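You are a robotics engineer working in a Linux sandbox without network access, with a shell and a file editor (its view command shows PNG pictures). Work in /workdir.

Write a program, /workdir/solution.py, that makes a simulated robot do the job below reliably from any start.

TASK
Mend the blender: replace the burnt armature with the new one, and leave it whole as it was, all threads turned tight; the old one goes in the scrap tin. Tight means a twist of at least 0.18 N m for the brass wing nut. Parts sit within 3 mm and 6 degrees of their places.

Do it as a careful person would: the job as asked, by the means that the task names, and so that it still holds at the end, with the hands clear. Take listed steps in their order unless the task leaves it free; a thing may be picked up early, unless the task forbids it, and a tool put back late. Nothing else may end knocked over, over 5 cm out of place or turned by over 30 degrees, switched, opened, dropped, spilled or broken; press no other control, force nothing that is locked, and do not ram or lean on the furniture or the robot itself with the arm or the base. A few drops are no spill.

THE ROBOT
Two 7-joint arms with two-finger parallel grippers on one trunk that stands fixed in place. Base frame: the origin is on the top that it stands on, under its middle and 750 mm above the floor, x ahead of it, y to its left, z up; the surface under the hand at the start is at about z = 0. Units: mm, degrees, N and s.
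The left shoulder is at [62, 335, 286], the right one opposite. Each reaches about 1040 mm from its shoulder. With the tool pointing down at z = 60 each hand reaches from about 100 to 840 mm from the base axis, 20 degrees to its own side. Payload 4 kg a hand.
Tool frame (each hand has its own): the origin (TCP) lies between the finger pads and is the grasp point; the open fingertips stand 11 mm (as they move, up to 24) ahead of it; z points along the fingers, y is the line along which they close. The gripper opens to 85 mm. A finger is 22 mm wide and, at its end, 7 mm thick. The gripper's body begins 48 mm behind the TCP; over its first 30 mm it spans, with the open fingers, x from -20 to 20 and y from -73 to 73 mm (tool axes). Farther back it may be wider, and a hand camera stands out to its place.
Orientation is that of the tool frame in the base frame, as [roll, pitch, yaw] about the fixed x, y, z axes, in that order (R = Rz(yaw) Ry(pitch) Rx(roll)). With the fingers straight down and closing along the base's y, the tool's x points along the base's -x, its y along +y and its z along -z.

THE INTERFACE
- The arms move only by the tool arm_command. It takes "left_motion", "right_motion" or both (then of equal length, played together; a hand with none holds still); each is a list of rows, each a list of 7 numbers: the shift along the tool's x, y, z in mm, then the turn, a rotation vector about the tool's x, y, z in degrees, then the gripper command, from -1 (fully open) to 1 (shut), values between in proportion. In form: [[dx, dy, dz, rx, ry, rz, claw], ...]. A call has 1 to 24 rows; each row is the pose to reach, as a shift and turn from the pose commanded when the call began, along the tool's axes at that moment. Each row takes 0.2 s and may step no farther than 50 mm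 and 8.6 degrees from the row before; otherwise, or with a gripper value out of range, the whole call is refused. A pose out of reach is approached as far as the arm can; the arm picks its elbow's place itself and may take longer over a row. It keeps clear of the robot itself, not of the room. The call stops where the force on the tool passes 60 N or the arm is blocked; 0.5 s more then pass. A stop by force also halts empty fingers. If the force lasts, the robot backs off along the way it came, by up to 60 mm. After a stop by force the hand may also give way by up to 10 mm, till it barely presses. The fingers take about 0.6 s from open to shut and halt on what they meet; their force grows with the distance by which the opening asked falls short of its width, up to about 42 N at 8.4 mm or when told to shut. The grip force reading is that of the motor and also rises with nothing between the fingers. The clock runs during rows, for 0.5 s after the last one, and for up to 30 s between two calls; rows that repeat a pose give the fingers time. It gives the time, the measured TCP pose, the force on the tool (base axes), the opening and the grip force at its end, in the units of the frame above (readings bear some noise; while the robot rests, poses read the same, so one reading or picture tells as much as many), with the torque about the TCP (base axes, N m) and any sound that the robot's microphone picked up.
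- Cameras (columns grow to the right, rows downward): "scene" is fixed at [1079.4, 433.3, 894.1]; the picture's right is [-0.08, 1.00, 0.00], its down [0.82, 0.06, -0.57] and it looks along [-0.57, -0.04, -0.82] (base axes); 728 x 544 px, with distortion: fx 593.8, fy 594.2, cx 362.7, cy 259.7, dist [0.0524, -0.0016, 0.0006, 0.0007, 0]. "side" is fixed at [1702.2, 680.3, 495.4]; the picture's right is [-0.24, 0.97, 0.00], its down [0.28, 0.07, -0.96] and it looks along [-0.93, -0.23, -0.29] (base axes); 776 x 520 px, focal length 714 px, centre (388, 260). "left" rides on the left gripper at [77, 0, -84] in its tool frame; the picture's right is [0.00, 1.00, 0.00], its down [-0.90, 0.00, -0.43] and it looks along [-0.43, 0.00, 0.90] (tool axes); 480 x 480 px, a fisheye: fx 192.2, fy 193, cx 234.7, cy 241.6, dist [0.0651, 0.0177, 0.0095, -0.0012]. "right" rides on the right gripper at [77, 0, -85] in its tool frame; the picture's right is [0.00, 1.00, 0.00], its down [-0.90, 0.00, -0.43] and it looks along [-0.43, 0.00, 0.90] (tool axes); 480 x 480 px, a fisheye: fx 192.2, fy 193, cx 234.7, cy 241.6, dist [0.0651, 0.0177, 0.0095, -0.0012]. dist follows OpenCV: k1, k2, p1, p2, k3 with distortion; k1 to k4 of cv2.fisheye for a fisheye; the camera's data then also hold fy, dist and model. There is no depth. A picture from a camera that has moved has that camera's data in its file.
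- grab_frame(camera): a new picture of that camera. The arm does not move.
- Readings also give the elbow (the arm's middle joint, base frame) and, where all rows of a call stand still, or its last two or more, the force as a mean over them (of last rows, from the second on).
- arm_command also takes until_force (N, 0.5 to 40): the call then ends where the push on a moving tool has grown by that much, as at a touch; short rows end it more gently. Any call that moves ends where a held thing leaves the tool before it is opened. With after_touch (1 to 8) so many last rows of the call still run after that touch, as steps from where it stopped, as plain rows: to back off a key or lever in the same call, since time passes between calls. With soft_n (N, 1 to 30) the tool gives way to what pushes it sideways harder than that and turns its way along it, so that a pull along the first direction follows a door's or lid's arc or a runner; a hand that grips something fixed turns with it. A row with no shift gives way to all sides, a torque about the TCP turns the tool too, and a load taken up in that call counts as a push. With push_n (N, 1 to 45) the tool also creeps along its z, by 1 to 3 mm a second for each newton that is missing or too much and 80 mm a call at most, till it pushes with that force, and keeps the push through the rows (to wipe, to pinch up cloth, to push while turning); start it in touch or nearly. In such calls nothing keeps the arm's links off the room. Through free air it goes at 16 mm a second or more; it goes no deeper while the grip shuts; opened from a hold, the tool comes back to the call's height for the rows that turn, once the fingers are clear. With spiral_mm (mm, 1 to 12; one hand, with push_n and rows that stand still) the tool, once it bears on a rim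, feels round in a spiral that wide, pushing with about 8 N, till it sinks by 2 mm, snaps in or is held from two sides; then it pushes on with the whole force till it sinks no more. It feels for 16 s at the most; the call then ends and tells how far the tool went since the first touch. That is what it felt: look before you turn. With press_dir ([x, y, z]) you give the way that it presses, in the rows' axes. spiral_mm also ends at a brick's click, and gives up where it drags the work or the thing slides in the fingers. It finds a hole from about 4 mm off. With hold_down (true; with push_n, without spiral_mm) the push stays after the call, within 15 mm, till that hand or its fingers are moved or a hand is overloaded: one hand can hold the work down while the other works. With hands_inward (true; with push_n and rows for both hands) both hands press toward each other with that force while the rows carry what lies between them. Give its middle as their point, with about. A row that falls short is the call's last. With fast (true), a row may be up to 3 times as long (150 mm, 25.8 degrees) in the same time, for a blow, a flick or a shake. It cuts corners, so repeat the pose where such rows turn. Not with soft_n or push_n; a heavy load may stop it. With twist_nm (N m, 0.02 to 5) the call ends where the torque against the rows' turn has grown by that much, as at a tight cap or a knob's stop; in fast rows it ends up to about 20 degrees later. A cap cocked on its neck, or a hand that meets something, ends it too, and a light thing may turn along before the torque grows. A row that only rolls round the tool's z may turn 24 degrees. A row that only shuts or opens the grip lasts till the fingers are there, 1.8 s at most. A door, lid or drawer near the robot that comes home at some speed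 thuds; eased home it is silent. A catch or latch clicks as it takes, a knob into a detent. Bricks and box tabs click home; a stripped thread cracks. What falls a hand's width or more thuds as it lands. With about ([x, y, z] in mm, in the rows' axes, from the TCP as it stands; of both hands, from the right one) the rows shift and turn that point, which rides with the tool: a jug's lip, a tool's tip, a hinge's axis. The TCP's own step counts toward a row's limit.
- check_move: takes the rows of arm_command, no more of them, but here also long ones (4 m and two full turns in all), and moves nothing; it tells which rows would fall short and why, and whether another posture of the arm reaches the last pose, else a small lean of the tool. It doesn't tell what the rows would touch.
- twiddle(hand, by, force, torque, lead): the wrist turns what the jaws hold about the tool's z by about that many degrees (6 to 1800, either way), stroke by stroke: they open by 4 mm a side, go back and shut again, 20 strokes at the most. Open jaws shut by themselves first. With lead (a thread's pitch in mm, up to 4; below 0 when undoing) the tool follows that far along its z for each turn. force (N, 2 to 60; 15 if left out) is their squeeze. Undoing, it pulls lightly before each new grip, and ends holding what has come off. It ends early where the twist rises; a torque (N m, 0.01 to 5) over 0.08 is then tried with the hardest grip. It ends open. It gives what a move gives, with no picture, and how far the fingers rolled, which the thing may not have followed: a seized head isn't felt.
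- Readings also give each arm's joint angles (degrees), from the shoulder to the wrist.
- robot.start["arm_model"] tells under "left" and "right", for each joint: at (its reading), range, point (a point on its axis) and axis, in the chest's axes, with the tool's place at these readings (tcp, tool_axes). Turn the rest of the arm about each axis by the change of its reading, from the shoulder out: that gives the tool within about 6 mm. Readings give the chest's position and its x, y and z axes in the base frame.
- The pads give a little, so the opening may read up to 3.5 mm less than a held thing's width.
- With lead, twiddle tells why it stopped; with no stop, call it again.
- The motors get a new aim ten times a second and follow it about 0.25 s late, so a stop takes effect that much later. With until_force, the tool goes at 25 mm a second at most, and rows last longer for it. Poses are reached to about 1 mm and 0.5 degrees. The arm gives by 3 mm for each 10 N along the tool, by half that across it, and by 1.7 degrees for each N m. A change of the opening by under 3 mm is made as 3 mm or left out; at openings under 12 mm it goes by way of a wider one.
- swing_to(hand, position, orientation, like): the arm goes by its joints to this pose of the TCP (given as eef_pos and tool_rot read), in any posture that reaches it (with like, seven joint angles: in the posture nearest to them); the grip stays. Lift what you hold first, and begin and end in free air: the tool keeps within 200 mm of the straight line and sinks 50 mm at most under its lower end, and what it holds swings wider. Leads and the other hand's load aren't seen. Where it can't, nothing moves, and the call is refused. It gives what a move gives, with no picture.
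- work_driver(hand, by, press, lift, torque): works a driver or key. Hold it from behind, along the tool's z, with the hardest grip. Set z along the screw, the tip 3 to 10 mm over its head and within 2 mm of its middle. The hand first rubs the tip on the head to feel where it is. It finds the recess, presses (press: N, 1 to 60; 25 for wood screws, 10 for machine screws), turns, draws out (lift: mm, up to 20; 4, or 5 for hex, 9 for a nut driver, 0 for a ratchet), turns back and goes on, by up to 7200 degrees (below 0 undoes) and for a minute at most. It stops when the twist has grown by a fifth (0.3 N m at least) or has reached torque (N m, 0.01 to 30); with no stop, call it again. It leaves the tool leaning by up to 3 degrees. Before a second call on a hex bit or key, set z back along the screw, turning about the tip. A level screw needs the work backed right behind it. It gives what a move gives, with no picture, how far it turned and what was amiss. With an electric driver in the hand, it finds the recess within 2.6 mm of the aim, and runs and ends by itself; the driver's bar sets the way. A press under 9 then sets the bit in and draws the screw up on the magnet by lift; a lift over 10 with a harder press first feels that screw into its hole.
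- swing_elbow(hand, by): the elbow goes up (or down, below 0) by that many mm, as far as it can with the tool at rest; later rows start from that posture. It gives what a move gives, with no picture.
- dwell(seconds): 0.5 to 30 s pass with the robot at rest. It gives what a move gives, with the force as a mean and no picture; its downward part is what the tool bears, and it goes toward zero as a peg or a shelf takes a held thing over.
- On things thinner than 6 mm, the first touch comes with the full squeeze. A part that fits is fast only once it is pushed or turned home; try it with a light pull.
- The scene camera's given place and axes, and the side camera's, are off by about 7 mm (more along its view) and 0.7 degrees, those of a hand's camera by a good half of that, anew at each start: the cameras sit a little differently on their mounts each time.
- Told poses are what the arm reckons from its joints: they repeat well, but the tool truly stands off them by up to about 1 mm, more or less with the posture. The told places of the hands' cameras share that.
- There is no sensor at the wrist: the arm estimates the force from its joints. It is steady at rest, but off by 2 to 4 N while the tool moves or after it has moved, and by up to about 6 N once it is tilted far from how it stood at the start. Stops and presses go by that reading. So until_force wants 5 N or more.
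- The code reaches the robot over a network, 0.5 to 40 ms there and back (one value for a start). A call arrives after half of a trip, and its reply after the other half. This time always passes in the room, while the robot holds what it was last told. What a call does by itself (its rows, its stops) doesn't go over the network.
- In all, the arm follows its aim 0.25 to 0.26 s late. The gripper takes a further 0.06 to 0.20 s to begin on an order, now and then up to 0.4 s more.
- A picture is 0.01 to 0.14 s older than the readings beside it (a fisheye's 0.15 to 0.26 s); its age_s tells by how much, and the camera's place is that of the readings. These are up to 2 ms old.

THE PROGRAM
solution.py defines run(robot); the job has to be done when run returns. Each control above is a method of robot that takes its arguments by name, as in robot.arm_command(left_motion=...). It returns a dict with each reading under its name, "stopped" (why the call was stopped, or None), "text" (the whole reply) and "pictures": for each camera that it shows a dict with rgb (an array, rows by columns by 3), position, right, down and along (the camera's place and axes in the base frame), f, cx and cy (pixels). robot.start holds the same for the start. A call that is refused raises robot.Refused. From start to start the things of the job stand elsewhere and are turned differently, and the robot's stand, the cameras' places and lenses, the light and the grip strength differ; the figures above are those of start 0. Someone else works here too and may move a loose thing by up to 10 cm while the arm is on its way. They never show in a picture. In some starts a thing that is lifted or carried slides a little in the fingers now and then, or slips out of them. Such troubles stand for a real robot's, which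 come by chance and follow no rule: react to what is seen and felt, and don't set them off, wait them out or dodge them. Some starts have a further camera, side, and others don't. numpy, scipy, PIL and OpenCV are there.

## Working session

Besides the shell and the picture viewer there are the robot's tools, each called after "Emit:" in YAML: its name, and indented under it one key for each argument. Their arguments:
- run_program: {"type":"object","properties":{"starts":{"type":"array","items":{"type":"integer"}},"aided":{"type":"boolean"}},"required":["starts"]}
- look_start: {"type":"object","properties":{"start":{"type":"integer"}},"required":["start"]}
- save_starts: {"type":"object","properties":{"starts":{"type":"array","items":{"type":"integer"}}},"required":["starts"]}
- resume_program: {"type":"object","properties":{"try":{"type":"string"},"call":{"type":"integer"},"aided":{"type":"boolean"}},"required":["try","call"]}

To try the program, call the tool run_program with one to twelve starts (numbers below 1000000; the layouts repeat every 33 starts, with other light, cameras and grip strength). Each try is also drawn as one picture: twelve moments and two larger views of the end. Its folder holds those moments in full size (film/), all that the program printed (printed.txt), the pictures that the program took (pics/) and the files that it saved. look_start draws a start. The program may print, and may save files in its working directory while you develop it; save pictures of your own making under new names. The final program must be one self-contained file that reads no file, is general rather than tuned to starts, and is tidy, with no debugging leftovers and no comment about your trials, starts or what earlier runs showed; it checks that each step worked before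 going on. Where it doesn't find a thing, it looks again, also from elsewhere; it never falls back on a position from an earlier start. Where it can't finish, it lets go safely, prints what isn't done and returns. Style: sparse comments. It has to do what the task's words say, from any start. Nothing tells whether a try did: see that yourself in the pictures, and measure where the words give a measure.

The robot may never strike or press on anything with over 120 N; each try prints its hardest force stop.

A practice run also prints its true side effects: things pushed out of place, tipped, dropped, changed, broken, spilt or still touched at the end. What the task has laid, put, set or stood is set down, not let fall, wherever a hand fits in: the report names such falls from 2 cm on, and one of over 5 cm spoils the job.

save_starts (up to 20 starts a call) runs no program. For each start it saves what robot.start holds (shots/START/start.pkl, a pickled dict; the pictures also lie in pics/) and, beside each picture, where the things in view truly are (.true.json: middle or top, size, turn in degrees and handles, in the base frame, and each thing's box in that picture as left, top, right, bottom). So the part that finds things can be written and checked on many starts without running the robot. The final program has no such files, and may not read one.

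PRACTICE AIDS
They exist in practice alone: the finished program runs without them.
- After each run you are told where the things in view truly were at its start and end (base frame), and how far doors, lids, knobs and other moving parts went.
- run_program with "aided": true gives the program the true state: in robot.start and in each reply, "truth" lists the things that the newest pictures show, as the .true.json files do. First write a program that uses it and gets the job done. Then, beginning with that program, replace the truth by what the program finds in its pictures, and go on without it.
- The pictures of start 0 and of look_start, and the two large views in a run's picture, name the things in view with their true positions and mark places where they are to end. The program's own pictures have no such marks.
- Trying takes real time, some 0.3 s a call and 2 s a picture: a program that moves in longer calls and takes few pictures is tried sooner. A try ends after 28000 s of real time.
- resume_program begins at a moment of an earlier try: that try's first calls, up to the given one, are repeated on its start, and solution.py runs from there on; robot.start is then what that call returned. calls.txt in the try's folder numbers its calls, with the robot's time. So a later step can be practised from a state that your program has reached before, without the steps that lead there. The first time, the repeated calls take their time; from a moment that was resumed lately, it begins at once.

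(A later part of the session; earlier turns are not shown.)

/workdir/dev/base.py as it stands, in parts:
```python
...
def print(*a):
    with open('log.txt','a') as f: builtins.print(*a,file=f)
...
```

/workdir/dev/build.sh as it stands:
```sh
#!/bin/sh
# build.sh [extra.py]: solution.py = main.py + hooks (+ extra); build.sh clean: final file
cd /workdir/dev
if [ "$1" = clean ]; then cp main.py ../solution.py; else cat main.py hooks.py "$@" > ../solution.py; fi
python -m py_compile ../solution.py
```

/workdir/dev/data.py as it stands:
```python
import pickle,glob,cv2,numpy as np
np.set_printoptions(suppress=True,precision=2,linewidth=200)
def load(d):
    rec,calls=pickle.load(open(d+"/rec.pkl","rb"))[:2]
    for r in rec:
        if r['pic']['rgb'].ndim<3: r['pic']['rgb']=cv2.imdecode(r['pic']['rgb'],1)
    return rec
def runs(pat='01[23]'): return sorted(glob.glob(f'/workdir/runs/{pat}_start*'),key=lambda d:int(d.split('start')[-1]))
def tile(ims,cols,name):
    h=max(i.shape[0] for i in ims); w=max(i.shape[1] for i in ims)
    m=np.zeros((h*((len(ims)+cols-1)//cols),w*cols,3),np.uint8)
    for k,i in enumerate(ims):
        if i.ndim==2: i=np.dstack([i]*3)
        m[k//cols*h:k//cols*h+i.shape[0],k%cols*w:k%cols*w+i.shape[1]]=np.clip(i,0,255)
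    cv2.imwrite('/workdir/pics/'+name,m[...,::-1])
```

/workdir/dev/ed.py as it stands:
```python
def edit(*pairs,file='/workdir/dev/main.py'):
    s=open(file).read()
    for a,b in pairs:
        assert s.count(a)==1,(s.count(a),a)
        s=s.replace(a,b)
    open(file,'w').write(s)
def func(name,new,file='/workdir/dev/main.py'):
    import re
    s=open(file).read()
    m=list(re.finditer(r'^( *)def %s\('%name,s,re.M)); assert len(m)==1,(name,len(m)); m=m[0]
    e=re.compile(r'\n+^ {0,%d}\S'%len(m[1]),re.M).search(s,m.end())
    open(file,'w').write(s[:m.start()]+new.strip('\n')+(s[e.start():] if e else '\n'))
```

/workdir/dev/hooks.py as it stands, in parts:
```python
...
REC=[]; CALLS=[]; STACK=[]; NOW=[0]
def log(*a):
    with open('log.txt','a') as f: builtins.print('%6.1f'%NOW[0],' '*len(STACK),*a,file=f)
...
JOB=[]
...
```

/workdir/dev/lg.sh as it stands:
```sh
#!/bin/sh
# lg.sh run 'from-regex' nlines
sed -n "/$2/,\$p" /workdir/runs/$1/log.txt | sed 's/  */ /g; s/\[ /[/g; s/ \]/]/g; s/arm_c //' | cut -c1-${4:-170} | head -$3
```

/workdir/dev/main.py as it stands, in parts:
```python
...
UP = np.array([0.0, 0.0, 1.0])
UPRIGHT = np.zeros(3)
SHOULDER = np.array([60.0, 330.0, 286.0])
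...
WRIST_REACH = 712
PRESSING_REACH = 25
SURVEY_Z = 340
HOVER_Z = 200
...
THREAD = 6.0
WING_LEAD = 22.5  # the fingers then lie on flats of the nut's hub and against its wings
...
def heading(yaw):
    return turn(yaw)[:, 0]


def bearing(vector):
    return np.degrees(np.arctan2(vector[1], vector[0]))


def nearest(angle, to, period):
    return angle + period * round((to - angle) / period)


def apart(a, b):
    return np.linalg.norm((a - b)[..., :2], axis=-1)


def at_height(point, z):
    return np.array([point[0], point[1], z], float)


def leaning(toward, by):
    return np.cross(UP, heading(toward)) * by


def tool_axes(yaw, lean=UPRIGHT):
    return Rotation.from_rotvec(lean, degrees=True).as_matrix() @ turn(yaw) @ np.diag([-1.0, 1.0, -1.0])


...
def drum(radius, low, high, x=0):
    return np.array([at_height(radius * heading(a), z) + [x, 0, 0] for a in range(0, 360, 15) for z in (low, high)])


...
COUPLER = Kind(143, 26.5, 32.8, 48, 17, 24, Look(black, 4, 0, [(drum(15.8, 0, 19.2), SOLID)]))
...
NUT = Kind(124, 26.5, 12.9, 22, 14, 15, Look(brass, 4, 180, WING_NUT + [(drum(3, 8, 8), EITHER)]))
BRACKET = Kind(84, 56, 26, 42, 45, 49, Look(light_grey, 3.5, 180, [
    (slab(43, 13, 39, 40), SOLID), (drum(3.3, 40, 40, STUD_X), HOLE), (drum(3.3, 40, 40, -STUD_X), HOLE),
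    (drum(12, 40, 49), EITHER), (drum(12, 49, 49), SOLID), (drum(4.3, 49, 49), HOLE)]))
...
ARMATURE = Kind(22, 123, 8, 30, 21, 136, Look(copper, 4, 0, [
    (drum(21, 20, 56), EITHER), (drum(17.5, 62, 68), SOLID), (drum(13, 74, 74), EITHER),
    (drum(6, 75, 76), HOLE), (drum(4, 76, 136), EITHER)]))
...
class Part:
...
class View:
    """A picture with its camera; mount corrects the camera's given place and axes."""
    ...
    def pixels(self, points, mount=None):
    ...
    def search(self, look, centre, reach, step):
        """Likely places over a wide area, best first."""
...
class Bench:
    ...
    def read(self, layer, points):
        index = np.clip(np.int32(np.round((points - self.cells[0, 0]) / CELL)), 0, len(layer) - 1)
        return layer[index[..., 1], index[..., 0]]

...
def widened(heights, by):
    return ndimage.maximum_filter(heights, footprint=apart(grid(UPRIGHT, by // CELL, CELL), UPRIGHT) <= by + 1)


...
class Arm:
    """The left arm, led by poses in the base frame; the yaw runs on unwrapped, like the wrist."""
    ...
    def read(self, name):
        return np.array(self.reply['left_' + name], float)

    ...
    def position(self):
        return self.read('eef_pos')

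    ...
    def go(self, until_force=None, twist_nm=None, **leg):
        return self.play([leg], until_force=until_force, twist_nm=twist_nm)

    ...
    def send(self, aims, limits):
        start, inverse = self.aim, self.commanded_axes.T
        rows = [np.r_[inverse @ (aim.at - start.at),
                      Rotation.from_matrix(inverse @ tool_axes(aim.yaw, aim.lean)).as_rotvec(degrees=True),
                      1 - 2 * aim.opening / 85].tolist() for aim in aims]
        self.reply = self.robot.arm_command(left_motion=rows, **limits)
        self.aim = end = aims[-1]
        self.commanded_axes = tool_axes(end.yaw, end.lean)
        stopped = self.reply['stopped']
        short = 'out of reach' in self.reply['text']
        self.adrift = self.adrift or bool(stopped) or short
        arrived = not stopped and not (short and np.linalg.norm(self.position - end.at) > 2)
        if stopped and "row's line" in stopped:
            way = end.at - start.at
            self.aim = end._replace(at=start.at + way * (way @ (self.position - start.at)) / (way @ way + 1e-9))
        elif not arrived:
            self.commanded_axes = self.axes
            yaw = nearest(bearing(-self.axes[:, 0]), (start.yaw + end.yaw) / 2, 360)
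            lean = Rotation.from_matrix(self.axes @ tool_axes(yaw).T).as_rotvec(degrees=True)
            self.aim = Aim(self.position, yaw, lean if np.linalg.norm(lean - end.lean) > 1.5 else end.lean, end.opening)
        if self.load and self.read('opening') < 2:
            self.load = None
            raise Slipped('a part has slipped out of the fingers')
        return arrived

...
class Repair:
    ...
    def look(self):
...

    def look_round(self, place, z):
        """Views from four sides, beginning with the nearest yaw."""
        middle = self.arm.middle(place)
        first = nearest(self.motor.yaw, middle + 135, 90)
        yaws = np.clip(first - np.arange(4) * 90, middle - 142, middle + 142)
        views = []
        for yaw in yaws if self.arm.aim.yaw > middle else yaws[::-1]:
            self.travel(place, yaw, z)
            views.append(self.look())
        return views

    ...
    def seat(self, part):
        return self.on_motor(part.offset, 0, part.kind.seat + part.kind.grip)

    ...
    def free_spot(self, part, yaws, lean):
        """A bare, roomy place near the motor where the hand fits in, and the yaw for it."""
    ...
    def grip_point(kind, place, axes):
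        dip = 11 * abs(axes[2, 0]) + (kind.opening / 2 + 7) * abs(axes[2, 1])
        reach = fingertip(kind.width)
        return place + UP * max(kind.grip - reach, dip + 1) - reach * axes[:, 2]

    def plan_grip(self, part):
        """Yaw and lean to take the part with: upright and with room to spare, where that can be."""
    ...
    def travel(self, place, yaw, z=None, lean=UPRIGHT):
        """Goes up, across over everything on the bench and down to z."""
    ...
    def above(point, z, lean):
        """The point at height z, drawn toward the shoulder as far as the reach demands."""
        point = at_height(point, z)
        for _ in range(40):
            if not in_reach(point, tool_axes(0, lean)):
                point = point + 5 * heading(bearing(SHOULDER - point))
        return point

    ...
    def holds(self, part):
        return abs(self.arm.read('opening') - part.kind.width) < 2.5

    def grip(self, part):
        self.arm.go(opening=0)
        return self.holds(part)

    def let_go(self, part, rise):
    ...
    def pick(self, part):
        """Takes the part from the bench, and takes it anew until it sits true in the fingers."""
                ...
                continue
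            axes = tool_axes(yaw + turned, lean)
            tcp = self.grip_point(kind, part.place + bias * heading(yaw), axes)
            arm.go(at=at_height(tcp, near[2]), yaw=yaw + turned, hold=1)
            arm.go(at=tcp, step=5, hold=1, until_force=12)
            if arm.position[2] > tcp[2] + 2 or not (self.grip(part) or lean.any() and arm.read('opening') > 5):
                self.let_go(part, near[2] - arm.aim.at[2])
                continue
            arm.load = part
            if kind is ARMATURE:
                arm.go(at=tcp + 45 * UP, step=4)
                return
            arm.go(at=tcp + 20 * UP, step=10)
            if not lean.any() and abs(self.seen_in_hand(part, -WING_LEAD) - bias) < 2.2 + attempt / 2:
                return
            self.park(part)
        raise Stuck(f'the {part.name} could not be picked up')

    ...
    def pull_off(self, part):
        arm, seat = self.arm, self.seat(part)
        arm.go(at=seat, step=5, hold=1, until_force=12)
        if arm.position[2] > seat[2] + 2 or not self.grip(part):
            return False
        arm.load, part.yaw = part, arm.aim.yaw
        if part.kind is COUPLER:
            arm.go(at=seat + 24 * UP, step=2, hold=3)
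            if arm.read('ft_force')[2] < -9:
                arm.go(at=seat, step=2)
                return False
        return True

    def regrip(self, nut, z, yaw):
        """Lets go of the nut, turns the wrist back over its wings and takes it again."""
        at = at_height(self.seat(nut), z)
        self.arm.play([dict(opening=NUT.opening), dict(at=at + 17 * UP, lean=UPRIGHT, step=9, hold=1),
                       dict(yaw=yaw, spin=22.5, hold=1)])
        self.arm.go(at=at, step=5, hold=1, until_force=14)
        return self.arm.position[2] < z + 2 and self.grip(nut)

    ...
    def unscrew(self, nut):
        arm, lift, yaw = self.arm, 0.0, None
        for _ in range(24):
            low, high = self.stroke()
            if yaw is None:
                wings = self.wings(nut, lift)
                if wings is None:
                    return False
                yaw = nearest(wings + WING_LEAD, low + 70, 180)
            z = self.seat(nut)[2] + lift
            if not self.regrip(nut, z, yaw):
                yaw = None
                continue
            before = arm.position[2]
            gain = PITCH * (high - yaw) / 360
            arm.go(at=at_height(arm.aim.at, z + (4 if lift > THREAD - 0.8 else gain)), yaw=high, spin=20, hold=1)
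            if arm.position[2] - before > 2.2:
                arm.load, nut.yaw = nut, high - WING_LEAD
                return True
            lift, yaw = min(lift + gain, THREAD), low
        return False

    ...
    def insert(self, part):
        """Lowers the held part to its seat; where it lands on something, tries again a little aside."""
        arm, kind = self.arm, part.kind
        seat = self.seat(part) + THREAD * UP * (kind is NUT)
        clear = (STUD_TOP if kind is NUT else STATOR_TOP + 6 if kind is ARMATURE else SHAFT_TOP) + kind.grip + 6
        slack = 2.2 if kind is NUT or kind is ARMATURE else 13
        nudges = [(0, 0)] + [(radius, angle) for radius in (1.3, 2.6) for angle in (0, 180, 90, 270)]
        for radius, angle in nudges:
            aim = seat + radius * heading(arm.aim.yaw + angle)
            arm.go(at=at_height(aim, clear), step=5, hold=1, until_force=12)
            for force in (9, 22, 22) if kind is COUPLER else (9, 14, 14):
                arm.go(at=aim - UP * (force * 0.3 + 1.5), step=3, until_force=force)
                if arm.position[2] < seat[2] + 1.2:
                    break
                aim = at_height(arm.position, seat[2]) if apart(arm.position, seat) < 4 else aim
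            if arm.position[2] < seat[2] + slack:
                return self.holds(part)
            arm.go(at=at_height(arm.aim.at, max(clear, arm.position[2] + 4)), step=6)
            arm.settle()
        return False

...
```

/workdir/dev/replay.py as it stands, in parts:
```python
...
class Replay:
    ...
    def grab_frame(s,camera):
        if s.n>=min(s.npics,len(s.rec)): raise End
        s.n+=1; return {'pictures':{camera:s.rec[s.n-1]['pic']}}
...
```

```bash
cd /workdir && dev/lg.sh 017_start22 '#152 ' 400 130 | grep -v 'w 22.0\|locate bluish\|pic ' | head -64
```

```text
 265.3 . #154 [571.7 470.5 155.6] y-293 F [0.3 -0.4 0.9] Tz 0.04 w 12.8 g31 
 268.1 . #155 [570.7 469.9 155.1] y-113 F [-3.1 -1.1 -2.6] Tz 0.01 w 12.8 g30 
 274.8 . #158 [571.2 470.1 156.4] y-293 F [1.6 -1.1 2.] Tz -0.05 w 12.8 g31 
 278.4 . #159 [570.8 470.5 158.6] y-113 F [0.2 -2.3 0.9] Tz -0.11 w 12.8 g30 
 285.8 . #162 [571.4 470.2 156.5] y-293 F [2.5 -2. 0.4] Tz 0.07 w 13.3 g31 
 287.7 . #163 [571.5 472.5 161.] y-167 F [-1.4 -0.3 1.7] Tz -0.04 w 0.0 g25 STOP !! ['stopped in row 7 (left hand): the held thing
 287.7 = unscrew True
 289.4 . #164 [571.7 472.1 200.] y-167 F [-0.3 -1.6 -0.2] Tz -0.07 w 0.0 g26 
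 294.2 > measure_motor <0.20 [595.5 494.3 0.] 224.5>
 322.1 = measure_motor True
 322.1 MOTOR <0.20 [602.9 488.4 0.] 231.0> [-2.13, -0.49, 3.74, 0.11, 0.14, 0.17]
 322.1 = check_motor False
 327.8 = check_motor True
 327.8 > unscrew first wing nut
 332.3 = check_motor True
 333.2 = locate brass_on_steel [581.5 462. 124.] 3 0.25 <0.59 [584. 464.5 124.] 23.5>
 333.2 = wings first wing nut 0.00 23.50
 347.7 = check_motor True
 348.7 = locate brass_on_steel [581.5 462. 124.] 3 0.25 <0.60 [582.8 464. 124.] 10.5>
 348.7 = wings first wing nut 0.00 10.50
 355.8 . #218 [581.5 461.7 150.7] y-147 F [-0.4 1.4 -0.5] Tz -0.05 w 12.8 g31 
 357.1 . #219 [581.3 461.9 150.7] y-106 F [0.6 0.2 0.2] Tz -0.04 w 12.8 g31 
 362.6 . #221 [582. 462.6 167.9] y-286 F [-0.5 -1.3 -0.7] Tz -0.08 w 21.5 g0 STOP
 363.4 . #222 [581.6 462.6 168.5] y-286 F [0.7 -1.3 1.5] Tz -0.01 w 21.5 g0 
 365.5 . #223 [581.7 462.3 199.5] y-309 F [-0.9 -0.8 0.5] Tz 0.05 w 21.5 g0 
 366.3 . #224 swing [581.7 462.1 199.9] y-309 F [-2.7 -1.2 0.7] Tz 0.02 w 21.5 g0 
 367.2 . #225 [581.8 462.4 200.1] y-309 F [-2.6 -1.3 0.8] Tz 0.04 w 21.5 g0 
 367.2 = check_motor True
 368.2 . #227 [581.8 462.4 200.1] y-309 F [-2.6 -1.2 0.5] Tz 0.02 w 21.5 g0 
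 368.2 = locate brass_on_steel [581.5 462. 124.1] 3 0.25 <0.63 [584. 464. 124.1] 113.5>
 368.2 = wings first wing nut 0.11 113.50
 371.4 . #229 [581.7 461.9 170.1] y-224 F [-1.5 -1.7 4.9] Tz 0.03 w 21.5 g0 
 372.6 . #230 [581.8 461.9 170.1] y-224 F [-1.3 -1.8 4.4] Tz 0.0 w 21.5 g0 STOP
 373.3 . #231 [581.9 462. 170.2] y-224 F [-1.1 -2.2 3.3] Tz 0.0 w 21.5 g0 
 377.1 . #232 [581.6 462.2 198.9] y-309 F [-0.1 -1.1 0.1] Tz -0.07 w 21.5 g0 
 377.8 . #233 swing [581.6 461.1 200.2] y-309 F [-0.4 -1.8 0.] Tz -0.11 w 21.5 g0 
 378.7 . #234 [581.6 461.3 200.1] y-309 F [-0.2 -1.8 0.] Tz -0.1 w 21.5 g0 
 378.7 = check_motor True
 379.6 . #236 [581.6 461.3 200.1] y-309 F [-0.1 -1.9 0.] Tz -0.1 w 21.5 g0 
 379.6 = locate brass_on_steel [581.5 462. 124.1] 3 0.25 <0.59 [583.8 464.8 124.1] 15.0>
 379.6 = wings first wing nut 0.11 15.00
 384.2 . #238 [581.2 462. 168.4] y-142 F [-2.1 -2. 0.4] Tz 0.0 w 21.5 g0 
 385.7 . #239 [581.4 461.8 150.5] y-142 F [-0.7 -1.4 0.3] Tz -0.03 w 21.5 g0 
 386.6 . #240 [581.4 461.8 150.5] y-142 F [-0.8 -1.2 0.5] Tz -0.04 w 12.5 g30 
 387.9 . #241 [581.4 462. 150.4] y-106 F [-1.5 -1.2 0.] Tz 0.04 w 12.5 g30 
 391.8 . #242 [582.5 463.4 170.5] y-287 F [-0.4 1.1 3.] Tz -0.04 w 21.5 g0 
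 393.0 . #243 [582.4 463.5 170.5] y-287 F [-1.2 -0.7 2.2] Tz -0.07 w 21.5 g0 STOP
 393.7 . #244 [581.7 462.7 170.5] y-287 F [-0.4 -1.1 1.5] Tz -0.05 w 21.5 g0 
 395.8 . #245 [581.3 461.5 199.] y-309 F [-0.1 -0.6 0.5] Tz 0.02 w 21.5 g0 
 396.6 . #246 swing [581.1 461.4 200.3] y-309 F [0.2 -0.4 -0.9] Tz -0.03 w 21.5 g0 
 397.5 . #247 [581.1 461.5 200.] y-309 F [0.2 -0.1 -0.7] Tz -0.03 w 21.5 g0 
 397.5 = check_motor True
 398.4 . #249 [581.1 461.5 200.] y-309 F [0.3 -0.2 -0.8] Tz -0.03 w 21.5 g0 
 398.4 = locate brass_on_steel [581.5 462. 124.2] 3 0.25 <0.63 [584. 464. 124.2] 129.5>
 398.4 = wings first wing nut 0.21 129.50
 401.9 . #251 [581.9 461.6 169.8] y-208 F [-1.3 -2.1 4.6] Tz 0.05 w 21.5 g0 
 403.1 . #252 [582.1 461.9 169.8] y-208 F [-0.7 -3.2 2.6] Tz 0.07 w 21.5 g0 STOP
 403.9 . #253 [582.1 461.9 169.9] y-208 F [-0.2 -3.1 2.2] Tz 0.07 w 21.5 g0 
 408.0 . #254 [581.9 462.1 199.7] y-309 F [-0.7 0.4 1.1] Tz -0.04 w 21.5 g0 
 408.8 . #255 swing [581.7 461.7 200.4] y-309 F [-0.5 -1.2 -0.6] Tz -0.04 w 21.5 g0 
 409.7 . #256 [581.6 461.6 200.3] y-309 F [-1. -0.9 -0.5] Tz -0.02 w 21.5 g0 
 409.7 = check_motor True
 410.6 . #258 [581.6 461.6 200.3] y-309 F [-1. -0.9 -0.5] Tz -0.01 w 21.5 g0 
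 410.6 = locate brass_on_steel [581.5 462. 124.2] 3 0.25 <0.56 [583.8 464.5 124.2] 48.5>
```

```bash
cd /workdir/dev && cat > t19.py <<'E'
from t16 import *
ims=[]
for d,name,key in (('017_start17','fan','find cooling'),('017_start24','bracket','find top'),('017_start25','nut','find first')):
    rec=load('/workdir/runs/'+d)
    idx=[i for i,r in enumerate(rec) if key in r['tag']]
    if name=='fan': idx=[idx[0],idx[1],38]
    else: idx=idx[:3]
    for i in idx:
        r=rec[i]
        T=[t for t in r['truth'] if name in t['name'] and t['centre'][2]<60]
        if not T: continue
        t=T[0]
        if i==idx[0]: print({k:v for k,v in t.items()})
        v=View(r['pic'],r['mount']); c=np.int32(v.pixels(np.array(t['centre']))); h=60 if name!='nut' else 30
        ims.append(cv2.resize(r['pic']['rgb'][c[1]-h:c[1]+h,c[0]-h:c[0]+h],(480,480),interpolation=cv2.INTER_CUBIC))
for t in rec[3]['truth']: print(t['name'],t.get('size'))
tile(ims,3,'a.png')
E
python t19.py
```

```text
{'name': 'cream cooling fan', 'centre': [376.0, 357.0, 12.0], 'size': [47.0, 47.0, 19.0], 'yaw': 118.0, 'tilt': 139, 'foot_top_z': [-15.0, 40.0]}
{'name': 'top bracket', 'centre': [419.0, 238.0, 11.0], 'size': [86.0, 26.0, 49.0], 'yaw': 22.0, 'tilt': 80, 'foot_top_z': [-6.0, 28.0]}
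{'name': 'brass wing nut', 'centre': [583.0, 421.0, 16.0], 'size': [29.0, 14.0, 16.0], 'yaw': 32.0, 'tilt': 0, 'foot_top_z': [8.0, 24.0]}
new armature [41.0, 41.0, 136.0]
cream cooling fan [47.0, 47.0, 19.0]
top bracket [86.0, 26.0, 49.0]
red water slinger [28.0, 28.0, 10.0]
black jar coupler [33.0, 33.0, 24.0]
brass wing nut [29.0, 14.0, 16.0]
brass wing nut [29.0, 14.0, 16.0]
burnt armature [41.0, 41.0, 136.0]
mixer tray [76.0, 76.0]
blender motor frame [150.0, 110.0, 137.0]
wooden armature block [60.0, 60.0, 24.0]
scrap tin [82.0, 82.0, 80.0]
blender leaflet [420.0, 193.0, 265.0]
```

View /workdir/pics/a.png

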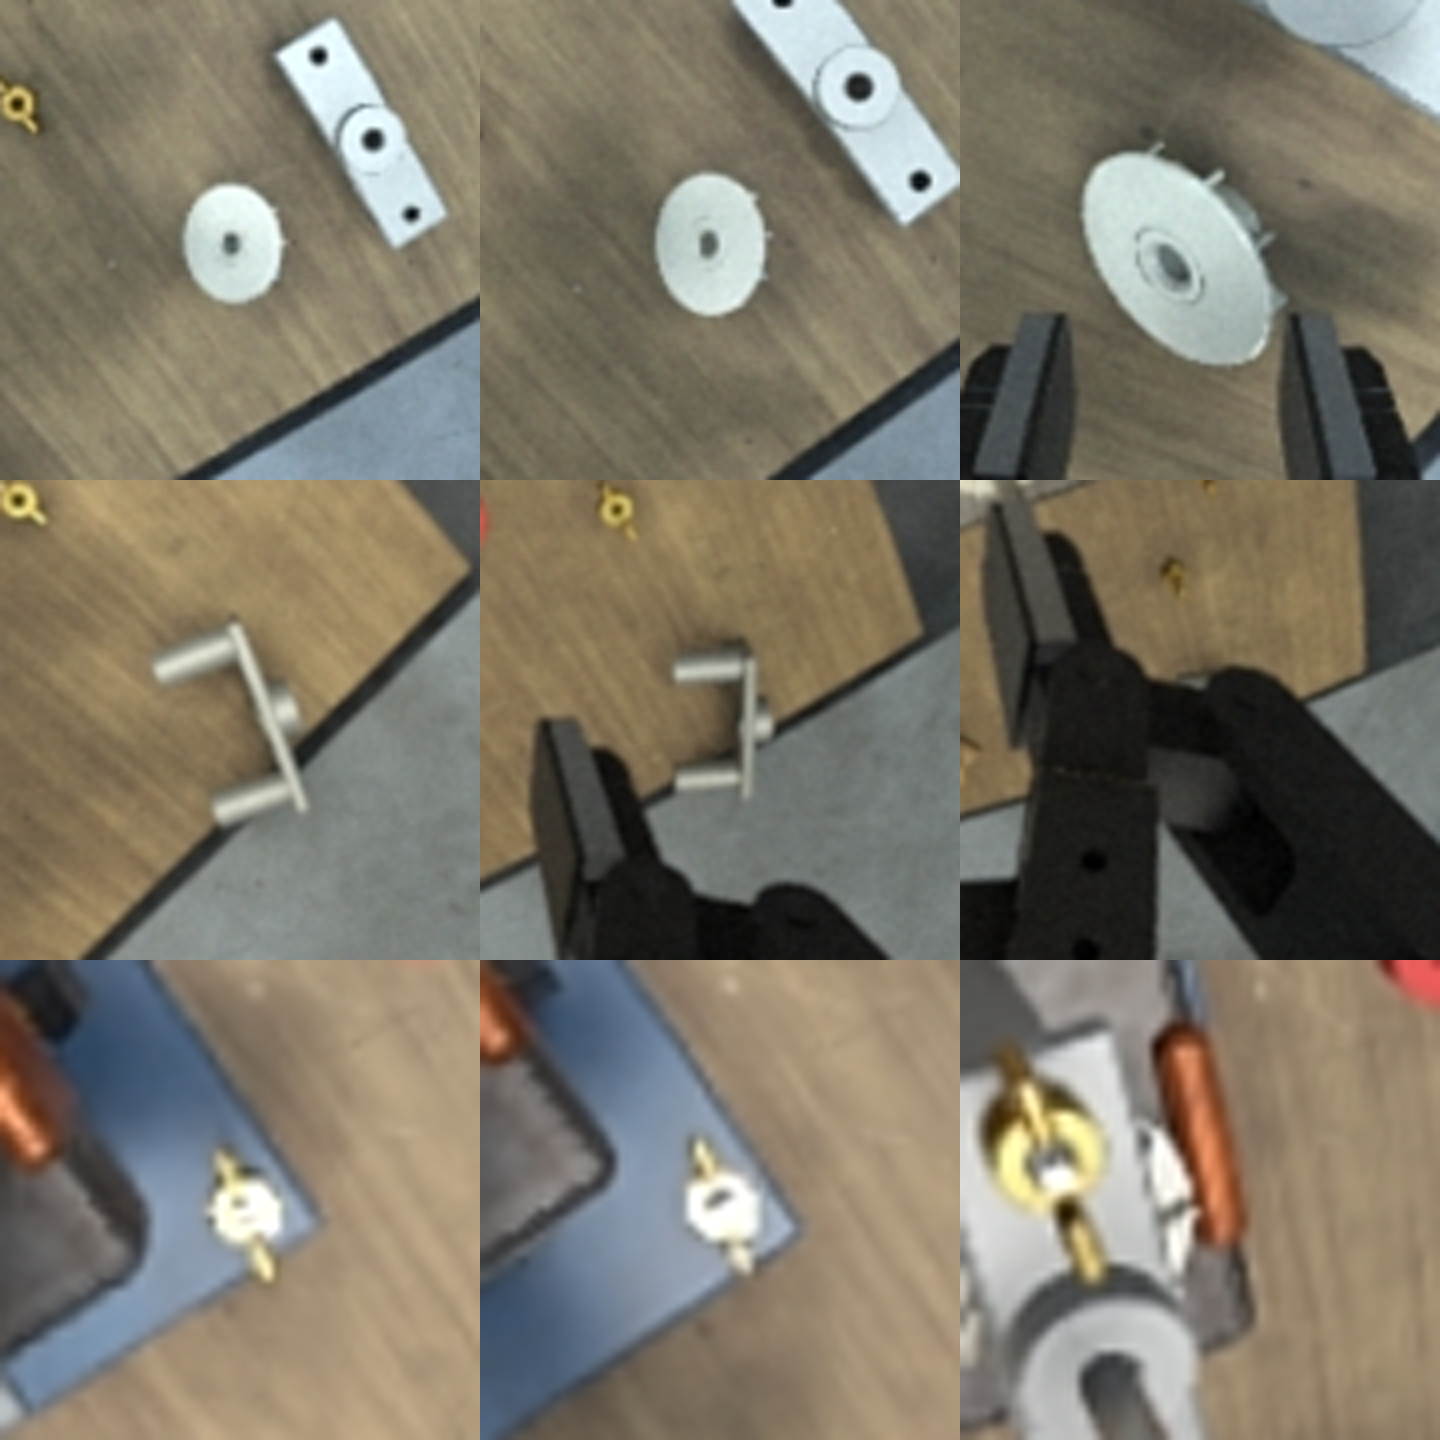

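```bash
cd /workdir
cat > dev/x1.py <<'E'

def run(robot):
    arm=Arm(robot); arm.aim=arm.aim._replace(yaw=-135.2,opening=0); 
    def show(tag):
        g=robot.grab_frame(camera='left'); r=arm.reply
        c=[t for t in g['truth'] if 'fan' in t['name']]
        print(tag,r['t'],r['left_eef_pos'],r['left_opening'],r['left_grasp_force'],(c[0]['centre'],c[0]['tilt']) if c else None,r['stopped'])
    for w in (6,9,12,15):
        arm.go(opening=w); print(w,arm.reply['left_opening'],arm.reply['left_grasp_force'])
    arm.go(at=at_height(arm.aim.at,206),step=7); show('up')
    arm.go(at=np.array([374.5,384.8,206])); show('over')
    for k in range(3): arm.go(hold=1); show('hold')
E
cat dev/main.py dev/x1.py > solution.py
```

```text
(no output)
```

Emit:
resume_program:
  try: "017_start17"
  call: 229
  aided: true

```text
start 17: the program ran to its end; ended at 433 s after 14 calls; force stops 0; side effects: none; picture: runs/018_start17/film.png
truly, at the start (base frame, mm): new armature middle [563.0, 306.0, 78.0], turned 29.0 degrees; cream cooling fan middle [595.0, 494.0, 106.0], turned 45.0 degrees; top bracket middle [595.0, 494.0, 108.0], turned 45.0 degrees; red water slinger middle [595.0, 494.0, 138.0], turned 45.0 degrees; black jar coupler middle [595.0, 494.0, 155.0], turned 45.0 degrees; brass wing nut middle [571.0, 470.0, 132.0], turned 45.0 degrees; brass wing nut middle [619.0, 518.0, 132.0], turned 45.0 degrees; burnt armature middle [595.0, 494.0, 90.0], turned 45.0 degrees; mixer tray top [771.0, 657.0, 4.0], turned 45.0 degrees; blender leaflet middle [400.0, 659.0, 133.0], turned 34.0 degrees; blender motor frame middle [595.0, 494.0, 69.0], turned 45.0 degrees
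truly, at the end (base frame, mm): new armature middle [563.0, 306.0, 78.0], turned 29.0 degrees; cream cooling fan middle [367.0, 380.0, 10.0], turned 72.0 degrees; top bracket middle [430.0, 325.0, 24.0], turned 45.0 degrees; red water slinger middle [459.0, 510.0, 5.0], turned -45.0 degrees; black jar coupler middle [655.0, 394.0, 12.0], turned -45.0 degrees; brass wing nut middle [475.0, 415.0, 8.0], turned -43.0 degrees; brass wing nut middle [416.0, 456.0, 8.0], turned 47.0 degrees; burnt armature middle [594.0, 494.0, 90.0], turned 45.0 degrees; mixer tray top [771.0, 657.0, 4.0], turned 45.0 degrees; wooden armature block middle [563.0, 306.0, 12.0], turned 29.0 degrees; blender leaflet middle [400.0, 659.0, 133.0], turned 34.0 degrees; blender motor frame middle [595.0, 494.0, 69.0], turned 45.0 degrees
6 16.7 34.8
9 16.7 34.6
12 16.7 21.6
15 16.7 21.6
up 427.7 [594.4, 495.4, 206.2] 16.7 21.8 ([594.0, 494.0, 181.0], 0) None
over 430.5 [374.9, 384.5, 206.1] 15.6 0.2 ([367.0, 380.0, 11.0], 0) stopped in row 10 (left hand): the held thing left the tool; the commanded pose is now the measured one
hold 431.4 [375.0, 384.6, 206.0] 15.6 0.1 ([367.0, 380.0, 10.0], 0) None
hold 432.4 [375.0, 384.5, 206.1] 15.6 0.1 ([367.0, 380.0, 10.0], 0) None
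hold 433.3 [375.0, 384.5, 206.1] 15.6 0.0 ([367.0, 380.0, 10.0], 0) None
```

```bash
cd /workdir/dev && python - <<'E'
import re,glob,numpy as np
# rise on pull strokes, press heights, tighten data
rises=[];T={}
for f in sorted(glob.glob('/workdir/runs/01[57]_start*/log.txt')):
    L=open(f).read().split('\n'); cur=None; zs=[]
    for l in L:
        if '> put_on' in l: cur=l.split('put_on ')[1]
        if '> unscrew' in l: zs=[]
        m=re.search(r'#\d+ \w+ \[ *(\S+) +(\S+) +([^\] ]+) *\].* w (\S+)',l)
        if m and 11<float(m[4])<15: zs.append(float(m[3]))
        if '= unscrew True' in l: rises.append([round(zs[i+1]-zs[i],1) for i in range(22,len(zs)-1,2)])
        m=re.search(r'= touch \[ *(\S+) +(\S+) +([^\] ]+) *\] (\S+)',l)
        if m: T.setdefault(float(m[3]),[]).append(round(float(m[4]),1))
print(rises)
for k in sorted(T): print(k,T[k])
import pickle
s=pickle.load(open('/workdir/shots/0/start.pkl','rb')); m=s['arm_model']['left']
print([ (j['range']) for j in m['joints']] if 'joints' in m else m)
E
grep -h -A7 "press_home jar" /workdir/runs/017_start*/log.txt | grep -c . ; for f in /workdir/runs/017_start{18,19,20,21,23,26,27,28}; do sed -n '/press_home jar/,$p' $f/log.txt | grep -A1 '= touch' | tail -1 | sed 's/  */ /g' | cut -c1-100; done; grep -c "> measure_motor" /workdir/runs/017_start*/log.txt | tr '\n' ' ' | sed 's/.workdir.runs.017_start//g'
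```

```text
[[5.5], [5.2], [5.6], [4.0], [5.7], [6.4], [3.6], [4.8], [4.6], [6.1], [5.4], [3.0], [5.6], [7.4], [2.2], [5.5], [6.4], [5.0], [6.3], [5.7], [7.4], [5.6], [7.5], [8.0], [7.7], [5.4], [5.5]]
25.5 [-0.1, -0.2, -0.5, -0.5, 0.2, 0.2, -0.1, -0.1, 0.0, 0.0, -0.3, 0.2]
26.5 [-0.8, 0.3, -0.3, 0.3, 0.1, -0.2, -0.4, 0.1, 0.4, -0.1, 0.4, 0.7, -0.1, 0.3, 0.1, -0.8, -0.5, 0.2, 0.2, 0.1, 0.1, 0.4, -0.5, -0.0, -1.2, 1.9, -0.4, 0.3, -0.1, -0.1, -0.2, -0.1, -0.5, -1.1, 1.3]
34.0 [0.3, -0.3, 0.4, -0.5, -0.2, -0.1, -0.1, -0.4, 0.1, -0.3]
56.0 [0.2, 0.0, 0.4, -0.1, 0.0, -0.6, -0.2, 0.6, -0.7, 0.0, 0.2]
140.0 [-0.5, -0.6, -0.8, -0.8, -0.7, -0.7, -1.0, -0.4, -0.7, -1.3]
158.0 [-0.5, -0.4, -1.2, -0.7, -0.6, -0.9, -0.5, -1.1, -1.1]
167.7 [0.4, 0.0, -0.2, -0.1, 0.3, 0.4, -0.1, -0.7]
183.0 [-1.4, -0.7, -0.8, -1.5, -1.0, -0.9, -1.5, -1.4, -0.8, -1.0, -1.4]
192.0 [1.6, 4.6, -1.1, 3.1, -0.2, 0.7, -0.6, 1.1]
{'at': [25.59, 13.21, 61.38, 92.19, -11.7, 81.52, -143.1], 'range': [[-175.0, 175.0], [-126.0, 126.0], [-175.0, 175.0], [2.0, 145.0], [-175.0, 175.0], [-117.0, 117.0], [-175.0, 175.0]], 'point': [[60.0, 330.0, -128.3], [62.3, 334.8, 0.0], [108.4, 319.8, 204.8], [155.4, 294.0, 408.4], [323.9, 412.6, 376.6], [407.8, 475.3, 361.0], [408.1, 475.3, 193.6]], 'axis': [[0.0, 0.0, -1.0], [0.432, 0.9019, 0.0], [0.2061, -0.0987, 0.9735], [-0.5638, 0.8012, 0.2006], [0.7913, 0.5936, -0.1465], [-0.6001, 0.7999, 0.0], [0.0007, 0.0005, -1.0]], 'slides': [False, False, False, False, False, False, False], 'tcp': [408.2, 475.3, 51.5], 'tool_axes': [[-1.0, 0.0004, -0.0007], [0.0004, 1.0, 0.0005], [0.0007, 0.0005, -1.0]]}
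71
 994.3 . #553 arm_c [595.6 494.9 191.3] y-136 F [-0.1 -0.7 5.5] Tz -0.12 w 0.0 g27 STOP
 960.7 . #510 arm_c [595.9 493.4 191.3] y-135 F [ 0.6 -0.6 3.8] Tz 0.22 w 0.0 g30 STOP
 977.9 . #522 arm_c [594.9 494.3 190.4] y-135 F [-9.6 -5.7 41.5] Tz 0.1 w 0.0 g32 
 980.7 . #526 arm_c [595.5 494.6 191.2] y-136 F [ 0.5 -1.5 4.1] Tz -0.11 w 0.0 g28 STOP
 957.7 . #517 arm_c [595.2 495. 191.3] y-135 F [ 0. -1. 2.6] Tz 0.04 w 0.0 g29 STOP
 940.2 . #510 arm_c [595. 494.6 191.4] y-135 F [-1.1 0.1 5.3] Tz 0.05 w 0.0 g31 STOP
 965.3 . #518 arm_c [594.6 495.3 191.3] y-135 F [-0.8 -0.6 2.9] Tz 0.1 w 0.0 g26 STOP
 975.1 . #520 arm_c [595.6 494.1 190.7] y-135 F [-0.6 -0.6 2.7] Tz 0.1 w 0.0 g23 STOP
17/log.txt:1 18/log.txt:1 19/log.txt:1 20/log.txt:1 21/log.txt:1 22/log.txt:3 23/log.txt:1 24/log.txt:1 25/log.txt:1 26/log.txt:1 27/log.txt:1 28/log.txt:1 
```

```bash
cd /workdir/dev && cat > e3.py <<'E'
from ed import *
edit(("PRESSING_REACH = 25\n","PRESSING_REACH = 24.3\n"),
("""        if self.load and self.read('opening') < 2:
""","""        if self.load and (self.read('grasp_force') < 3 or self.read('opening') < 2 or 'left the tool' in (stopped or '')):
"""),
("""        self.arm.go(opening=0)
        return self.holds(part)
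""","""        self.arm.go(opening=max(part.kind.width - 9, 0))
        return self.holds(part)

    def take_up(self, part):
        \"\"\"Eases the grip for carrying: jaws that snap shut would fling a part that slips.\"\"\"
        self.arm.load = part
        self.arm.go(opening=max(float(self.arm.read('opening')) - 2, 0))
"""),
("            arm.load = part\n            if kind is ARMATURE:","            self.take_up(part)\n            if kind is ARMATURE:"),
("""                arm.go(at=seat, step=2)
                return False
        return True
""","""                arm.go(at=seat, step=2)
                return False
        self.take_up(part)
        return True
"""),
("""dict(at=at + 17 * UP, lean=UPRIGHT, step=9, hold=1),
                       dict(yaw=yaw, spin=22.5, hold=1)])""","""dict(at=over, lean=UPRIGHT, step=9, hold=1),
                       dict(yaw=yaw, spin=22.5, hold=1)])"""),
("        at = at_height(self.seat(nut), z)\n","        at, over = at_height(self.seat(nut), z), self.seat(nut) + (THREAD + 17) * UP\n"),
("""            arm.go(at=at_height(arm.aim.at, z + (4 if lift > THREAD - 0.8 else gain)), yaw=high, spin=20, hold=1)
            if arm.position[2] - before > 2.2:
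                arm.load, nut.yaw = nut, high - WING_LEAD
                return True
            lift, yaw = min(lift + gain, THREAD), low
""","""            pull = 4 if lift > THREAD - 0.8 else gain
            turned = arm.go(at=at_height(arm.aim.at, z + pull), yaw=high, spin=20, hold=1)
            if turned and arm.position[2] - before > 2.2:
                nut.yaw = high - WING_LEAD
                self.take_up(nut)
                return True
            lift, yaw = min(lift + gain, THREAD), low if turned else None
"""),
("""            for force in (9, 22, 22) if kind is COUPLER else (9, 14, 14):
""","""            for force in (9, 22, 22) if kind is COUPLER else (9, 12, 12):
                if force > 12:
                    self.grip(part)
"""),
("""            arm.go(at=at_height(arm.aim.at, max(clear, arm.position[2] + 4)), step=6)
""","""            arm.go(at=at_height(arm.aim.at, max(clear, arm.position[2] + 4)), step=6)
            self.take_up(part)
"""),
)
func('look_round','''
    def look_round(self, place, z, aside=0):
        """Views from four sides, beginning with the nearest yaw."""
        middle = self.arm.middle(place)
        first = nearest(self.motor.yaw, middle + 135, 90)
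        yaws = np.clip(first - np.arange(4) * 90, middle - 142, middle + 142)
        views = []
        for yaw in yaws if self.arm.aim.yaw > middle else yaws[::-1]:
            self.travel(self.above(place - aside * heading(yaw), z, UPRIGHT), yaw, z)
            views.append(self.look())
        return views
''')
E
python e3.py && cat > x2.py <<'E'

import zlib
RNG=[None]
NAMES={'jar coupler':'coupler','water slinger':'slinger','top bracket':'bracket','cooling fan':'fan','burnt armature':'burnt arm','new armature':'new arm'}
def _truth(part,spot):
    T=[t for t in REC[-1]['truth'] if NAMES.get(part.name,'nut') in t['name'] and t['centre'][2]<100]
    others=[p.place for p in JOB[0].nuts if p is not part and p.place is not None]
    T=[t for t in T if part.kind is not NUT or all(apart(np.array(t['centre']),o)>3 for o in others)]
    return min(T,key=lambda t:apart(np.array(t['centre']),spot)) if T else None
def drop(s,part):
    arm,kind=s.arm,part.kind
    if RNG[0] is None: RNG[0]=np.random.default_rng(zlib.crc32(s.robot.start['pictures']['left']['rgb'].tobytes()))
    rng=RNG[0]
    big=Part('x',kind._replace(radius=40 if kind is ARMATURE else kind.radius))
    spot,yaw=s.free_spot(big,arm.aim.yaw+np.array([0,-90,90,-180,180]),UPRIGHT)
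    s.travel(spot,s.arm.middle(spot)+rng.uniform(-90,90))
    by=rng.choice([0,8]) if kind is ARMATURE or kind is BRACKET else rng.choice([20,35,45])
    arm.go(lean=leaning(bearing(SHOULDER-spot)+rng.uniform(30,90),by),at=at_height(spot,rng.uniform(200,240) if kind is ARMATURE else arm.aim.at[2]))
    arm.load=None; arm.go(opening=kind.opening+10); arm.go(hold=3); arm.go(lean=UPRIGHT,opening=85)
    s.travel(spot,arm.middle(spot),260); s.look()
    t=_truth(part,spot); log('DROP',part.name,by,spot,t)
    if t is None or t['centre'][2]<0: return
    c=np.array(t['centre']); STACK.append('round '+part.name)
    part.place=at_height(c,0); s.obstacles[part.name]=part.place+drum(max(kind.radius,kind.height/2),0,45)
    if s.bench.read(widened(s.bench.ground,120),c)<150: s.look_round(part.place,HOVER_Z,50)
    else: s.look_round(part.place,300,0)
    STACK.pop()
    if kind is not ARMATURE and kind is not BRACKET:
        STACK.append('near '+part.name); o=s.obstacles.pop(part.name)
        try:
            for dy in (0,90):
                part.yaw=arm.middle(c)+dy
                yaw,lean=s.plan_grip(part); near=s.grip_point(kind,part.place,tool_axes(yaw,lean))+35*UP
                arm.go(opening=kind.opening); s.travel(near,yaw,near[2],lean); s.look()
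        except Stuck: pass
        STACK.pop(); s.obstacles[part.name]=o
    if kind is ARMATURE: part.place=None
Repair.park=drop; Repair.scrap=drop
_steps=Repair.steps
def _new(s): s.offsets=[0.5]; s.pick(s.new); drop(s,s.new)
def _chk(s):
    r=s.robot._r.check_move(left_motion=[[0,0,0,0,60,0,0],[900,0,0,0,60,0,0]]); builtins.print({k:v for k,v in r.items() if k not in('pictures','truth')},file=open('chk.txt','a'))
    r=s.robot._r.check_move(left_motion=[[0,0,0,0,20,0,0]]); builtins.print({k:v for k,v in r.items() if k not in('pictures','truth')},file=open('chk.txt','a'))
    r=s.robot._r.check_move(left_motion=[[0,0,0,0,0,a,0] for a in (100,200,300,400)]); builtins.print({k:v for k,v in r.items() if k not in('pictures','truth')},file=open('chk.txt','a'))
Repair.steps=lambda s:_steps(s)[:3]+[('chk',_chk,(s,))]+_steps(s)[3:10]+[('new',_new,(s,))]
E
./build.sh x2.py
```

```text
(no output)
```

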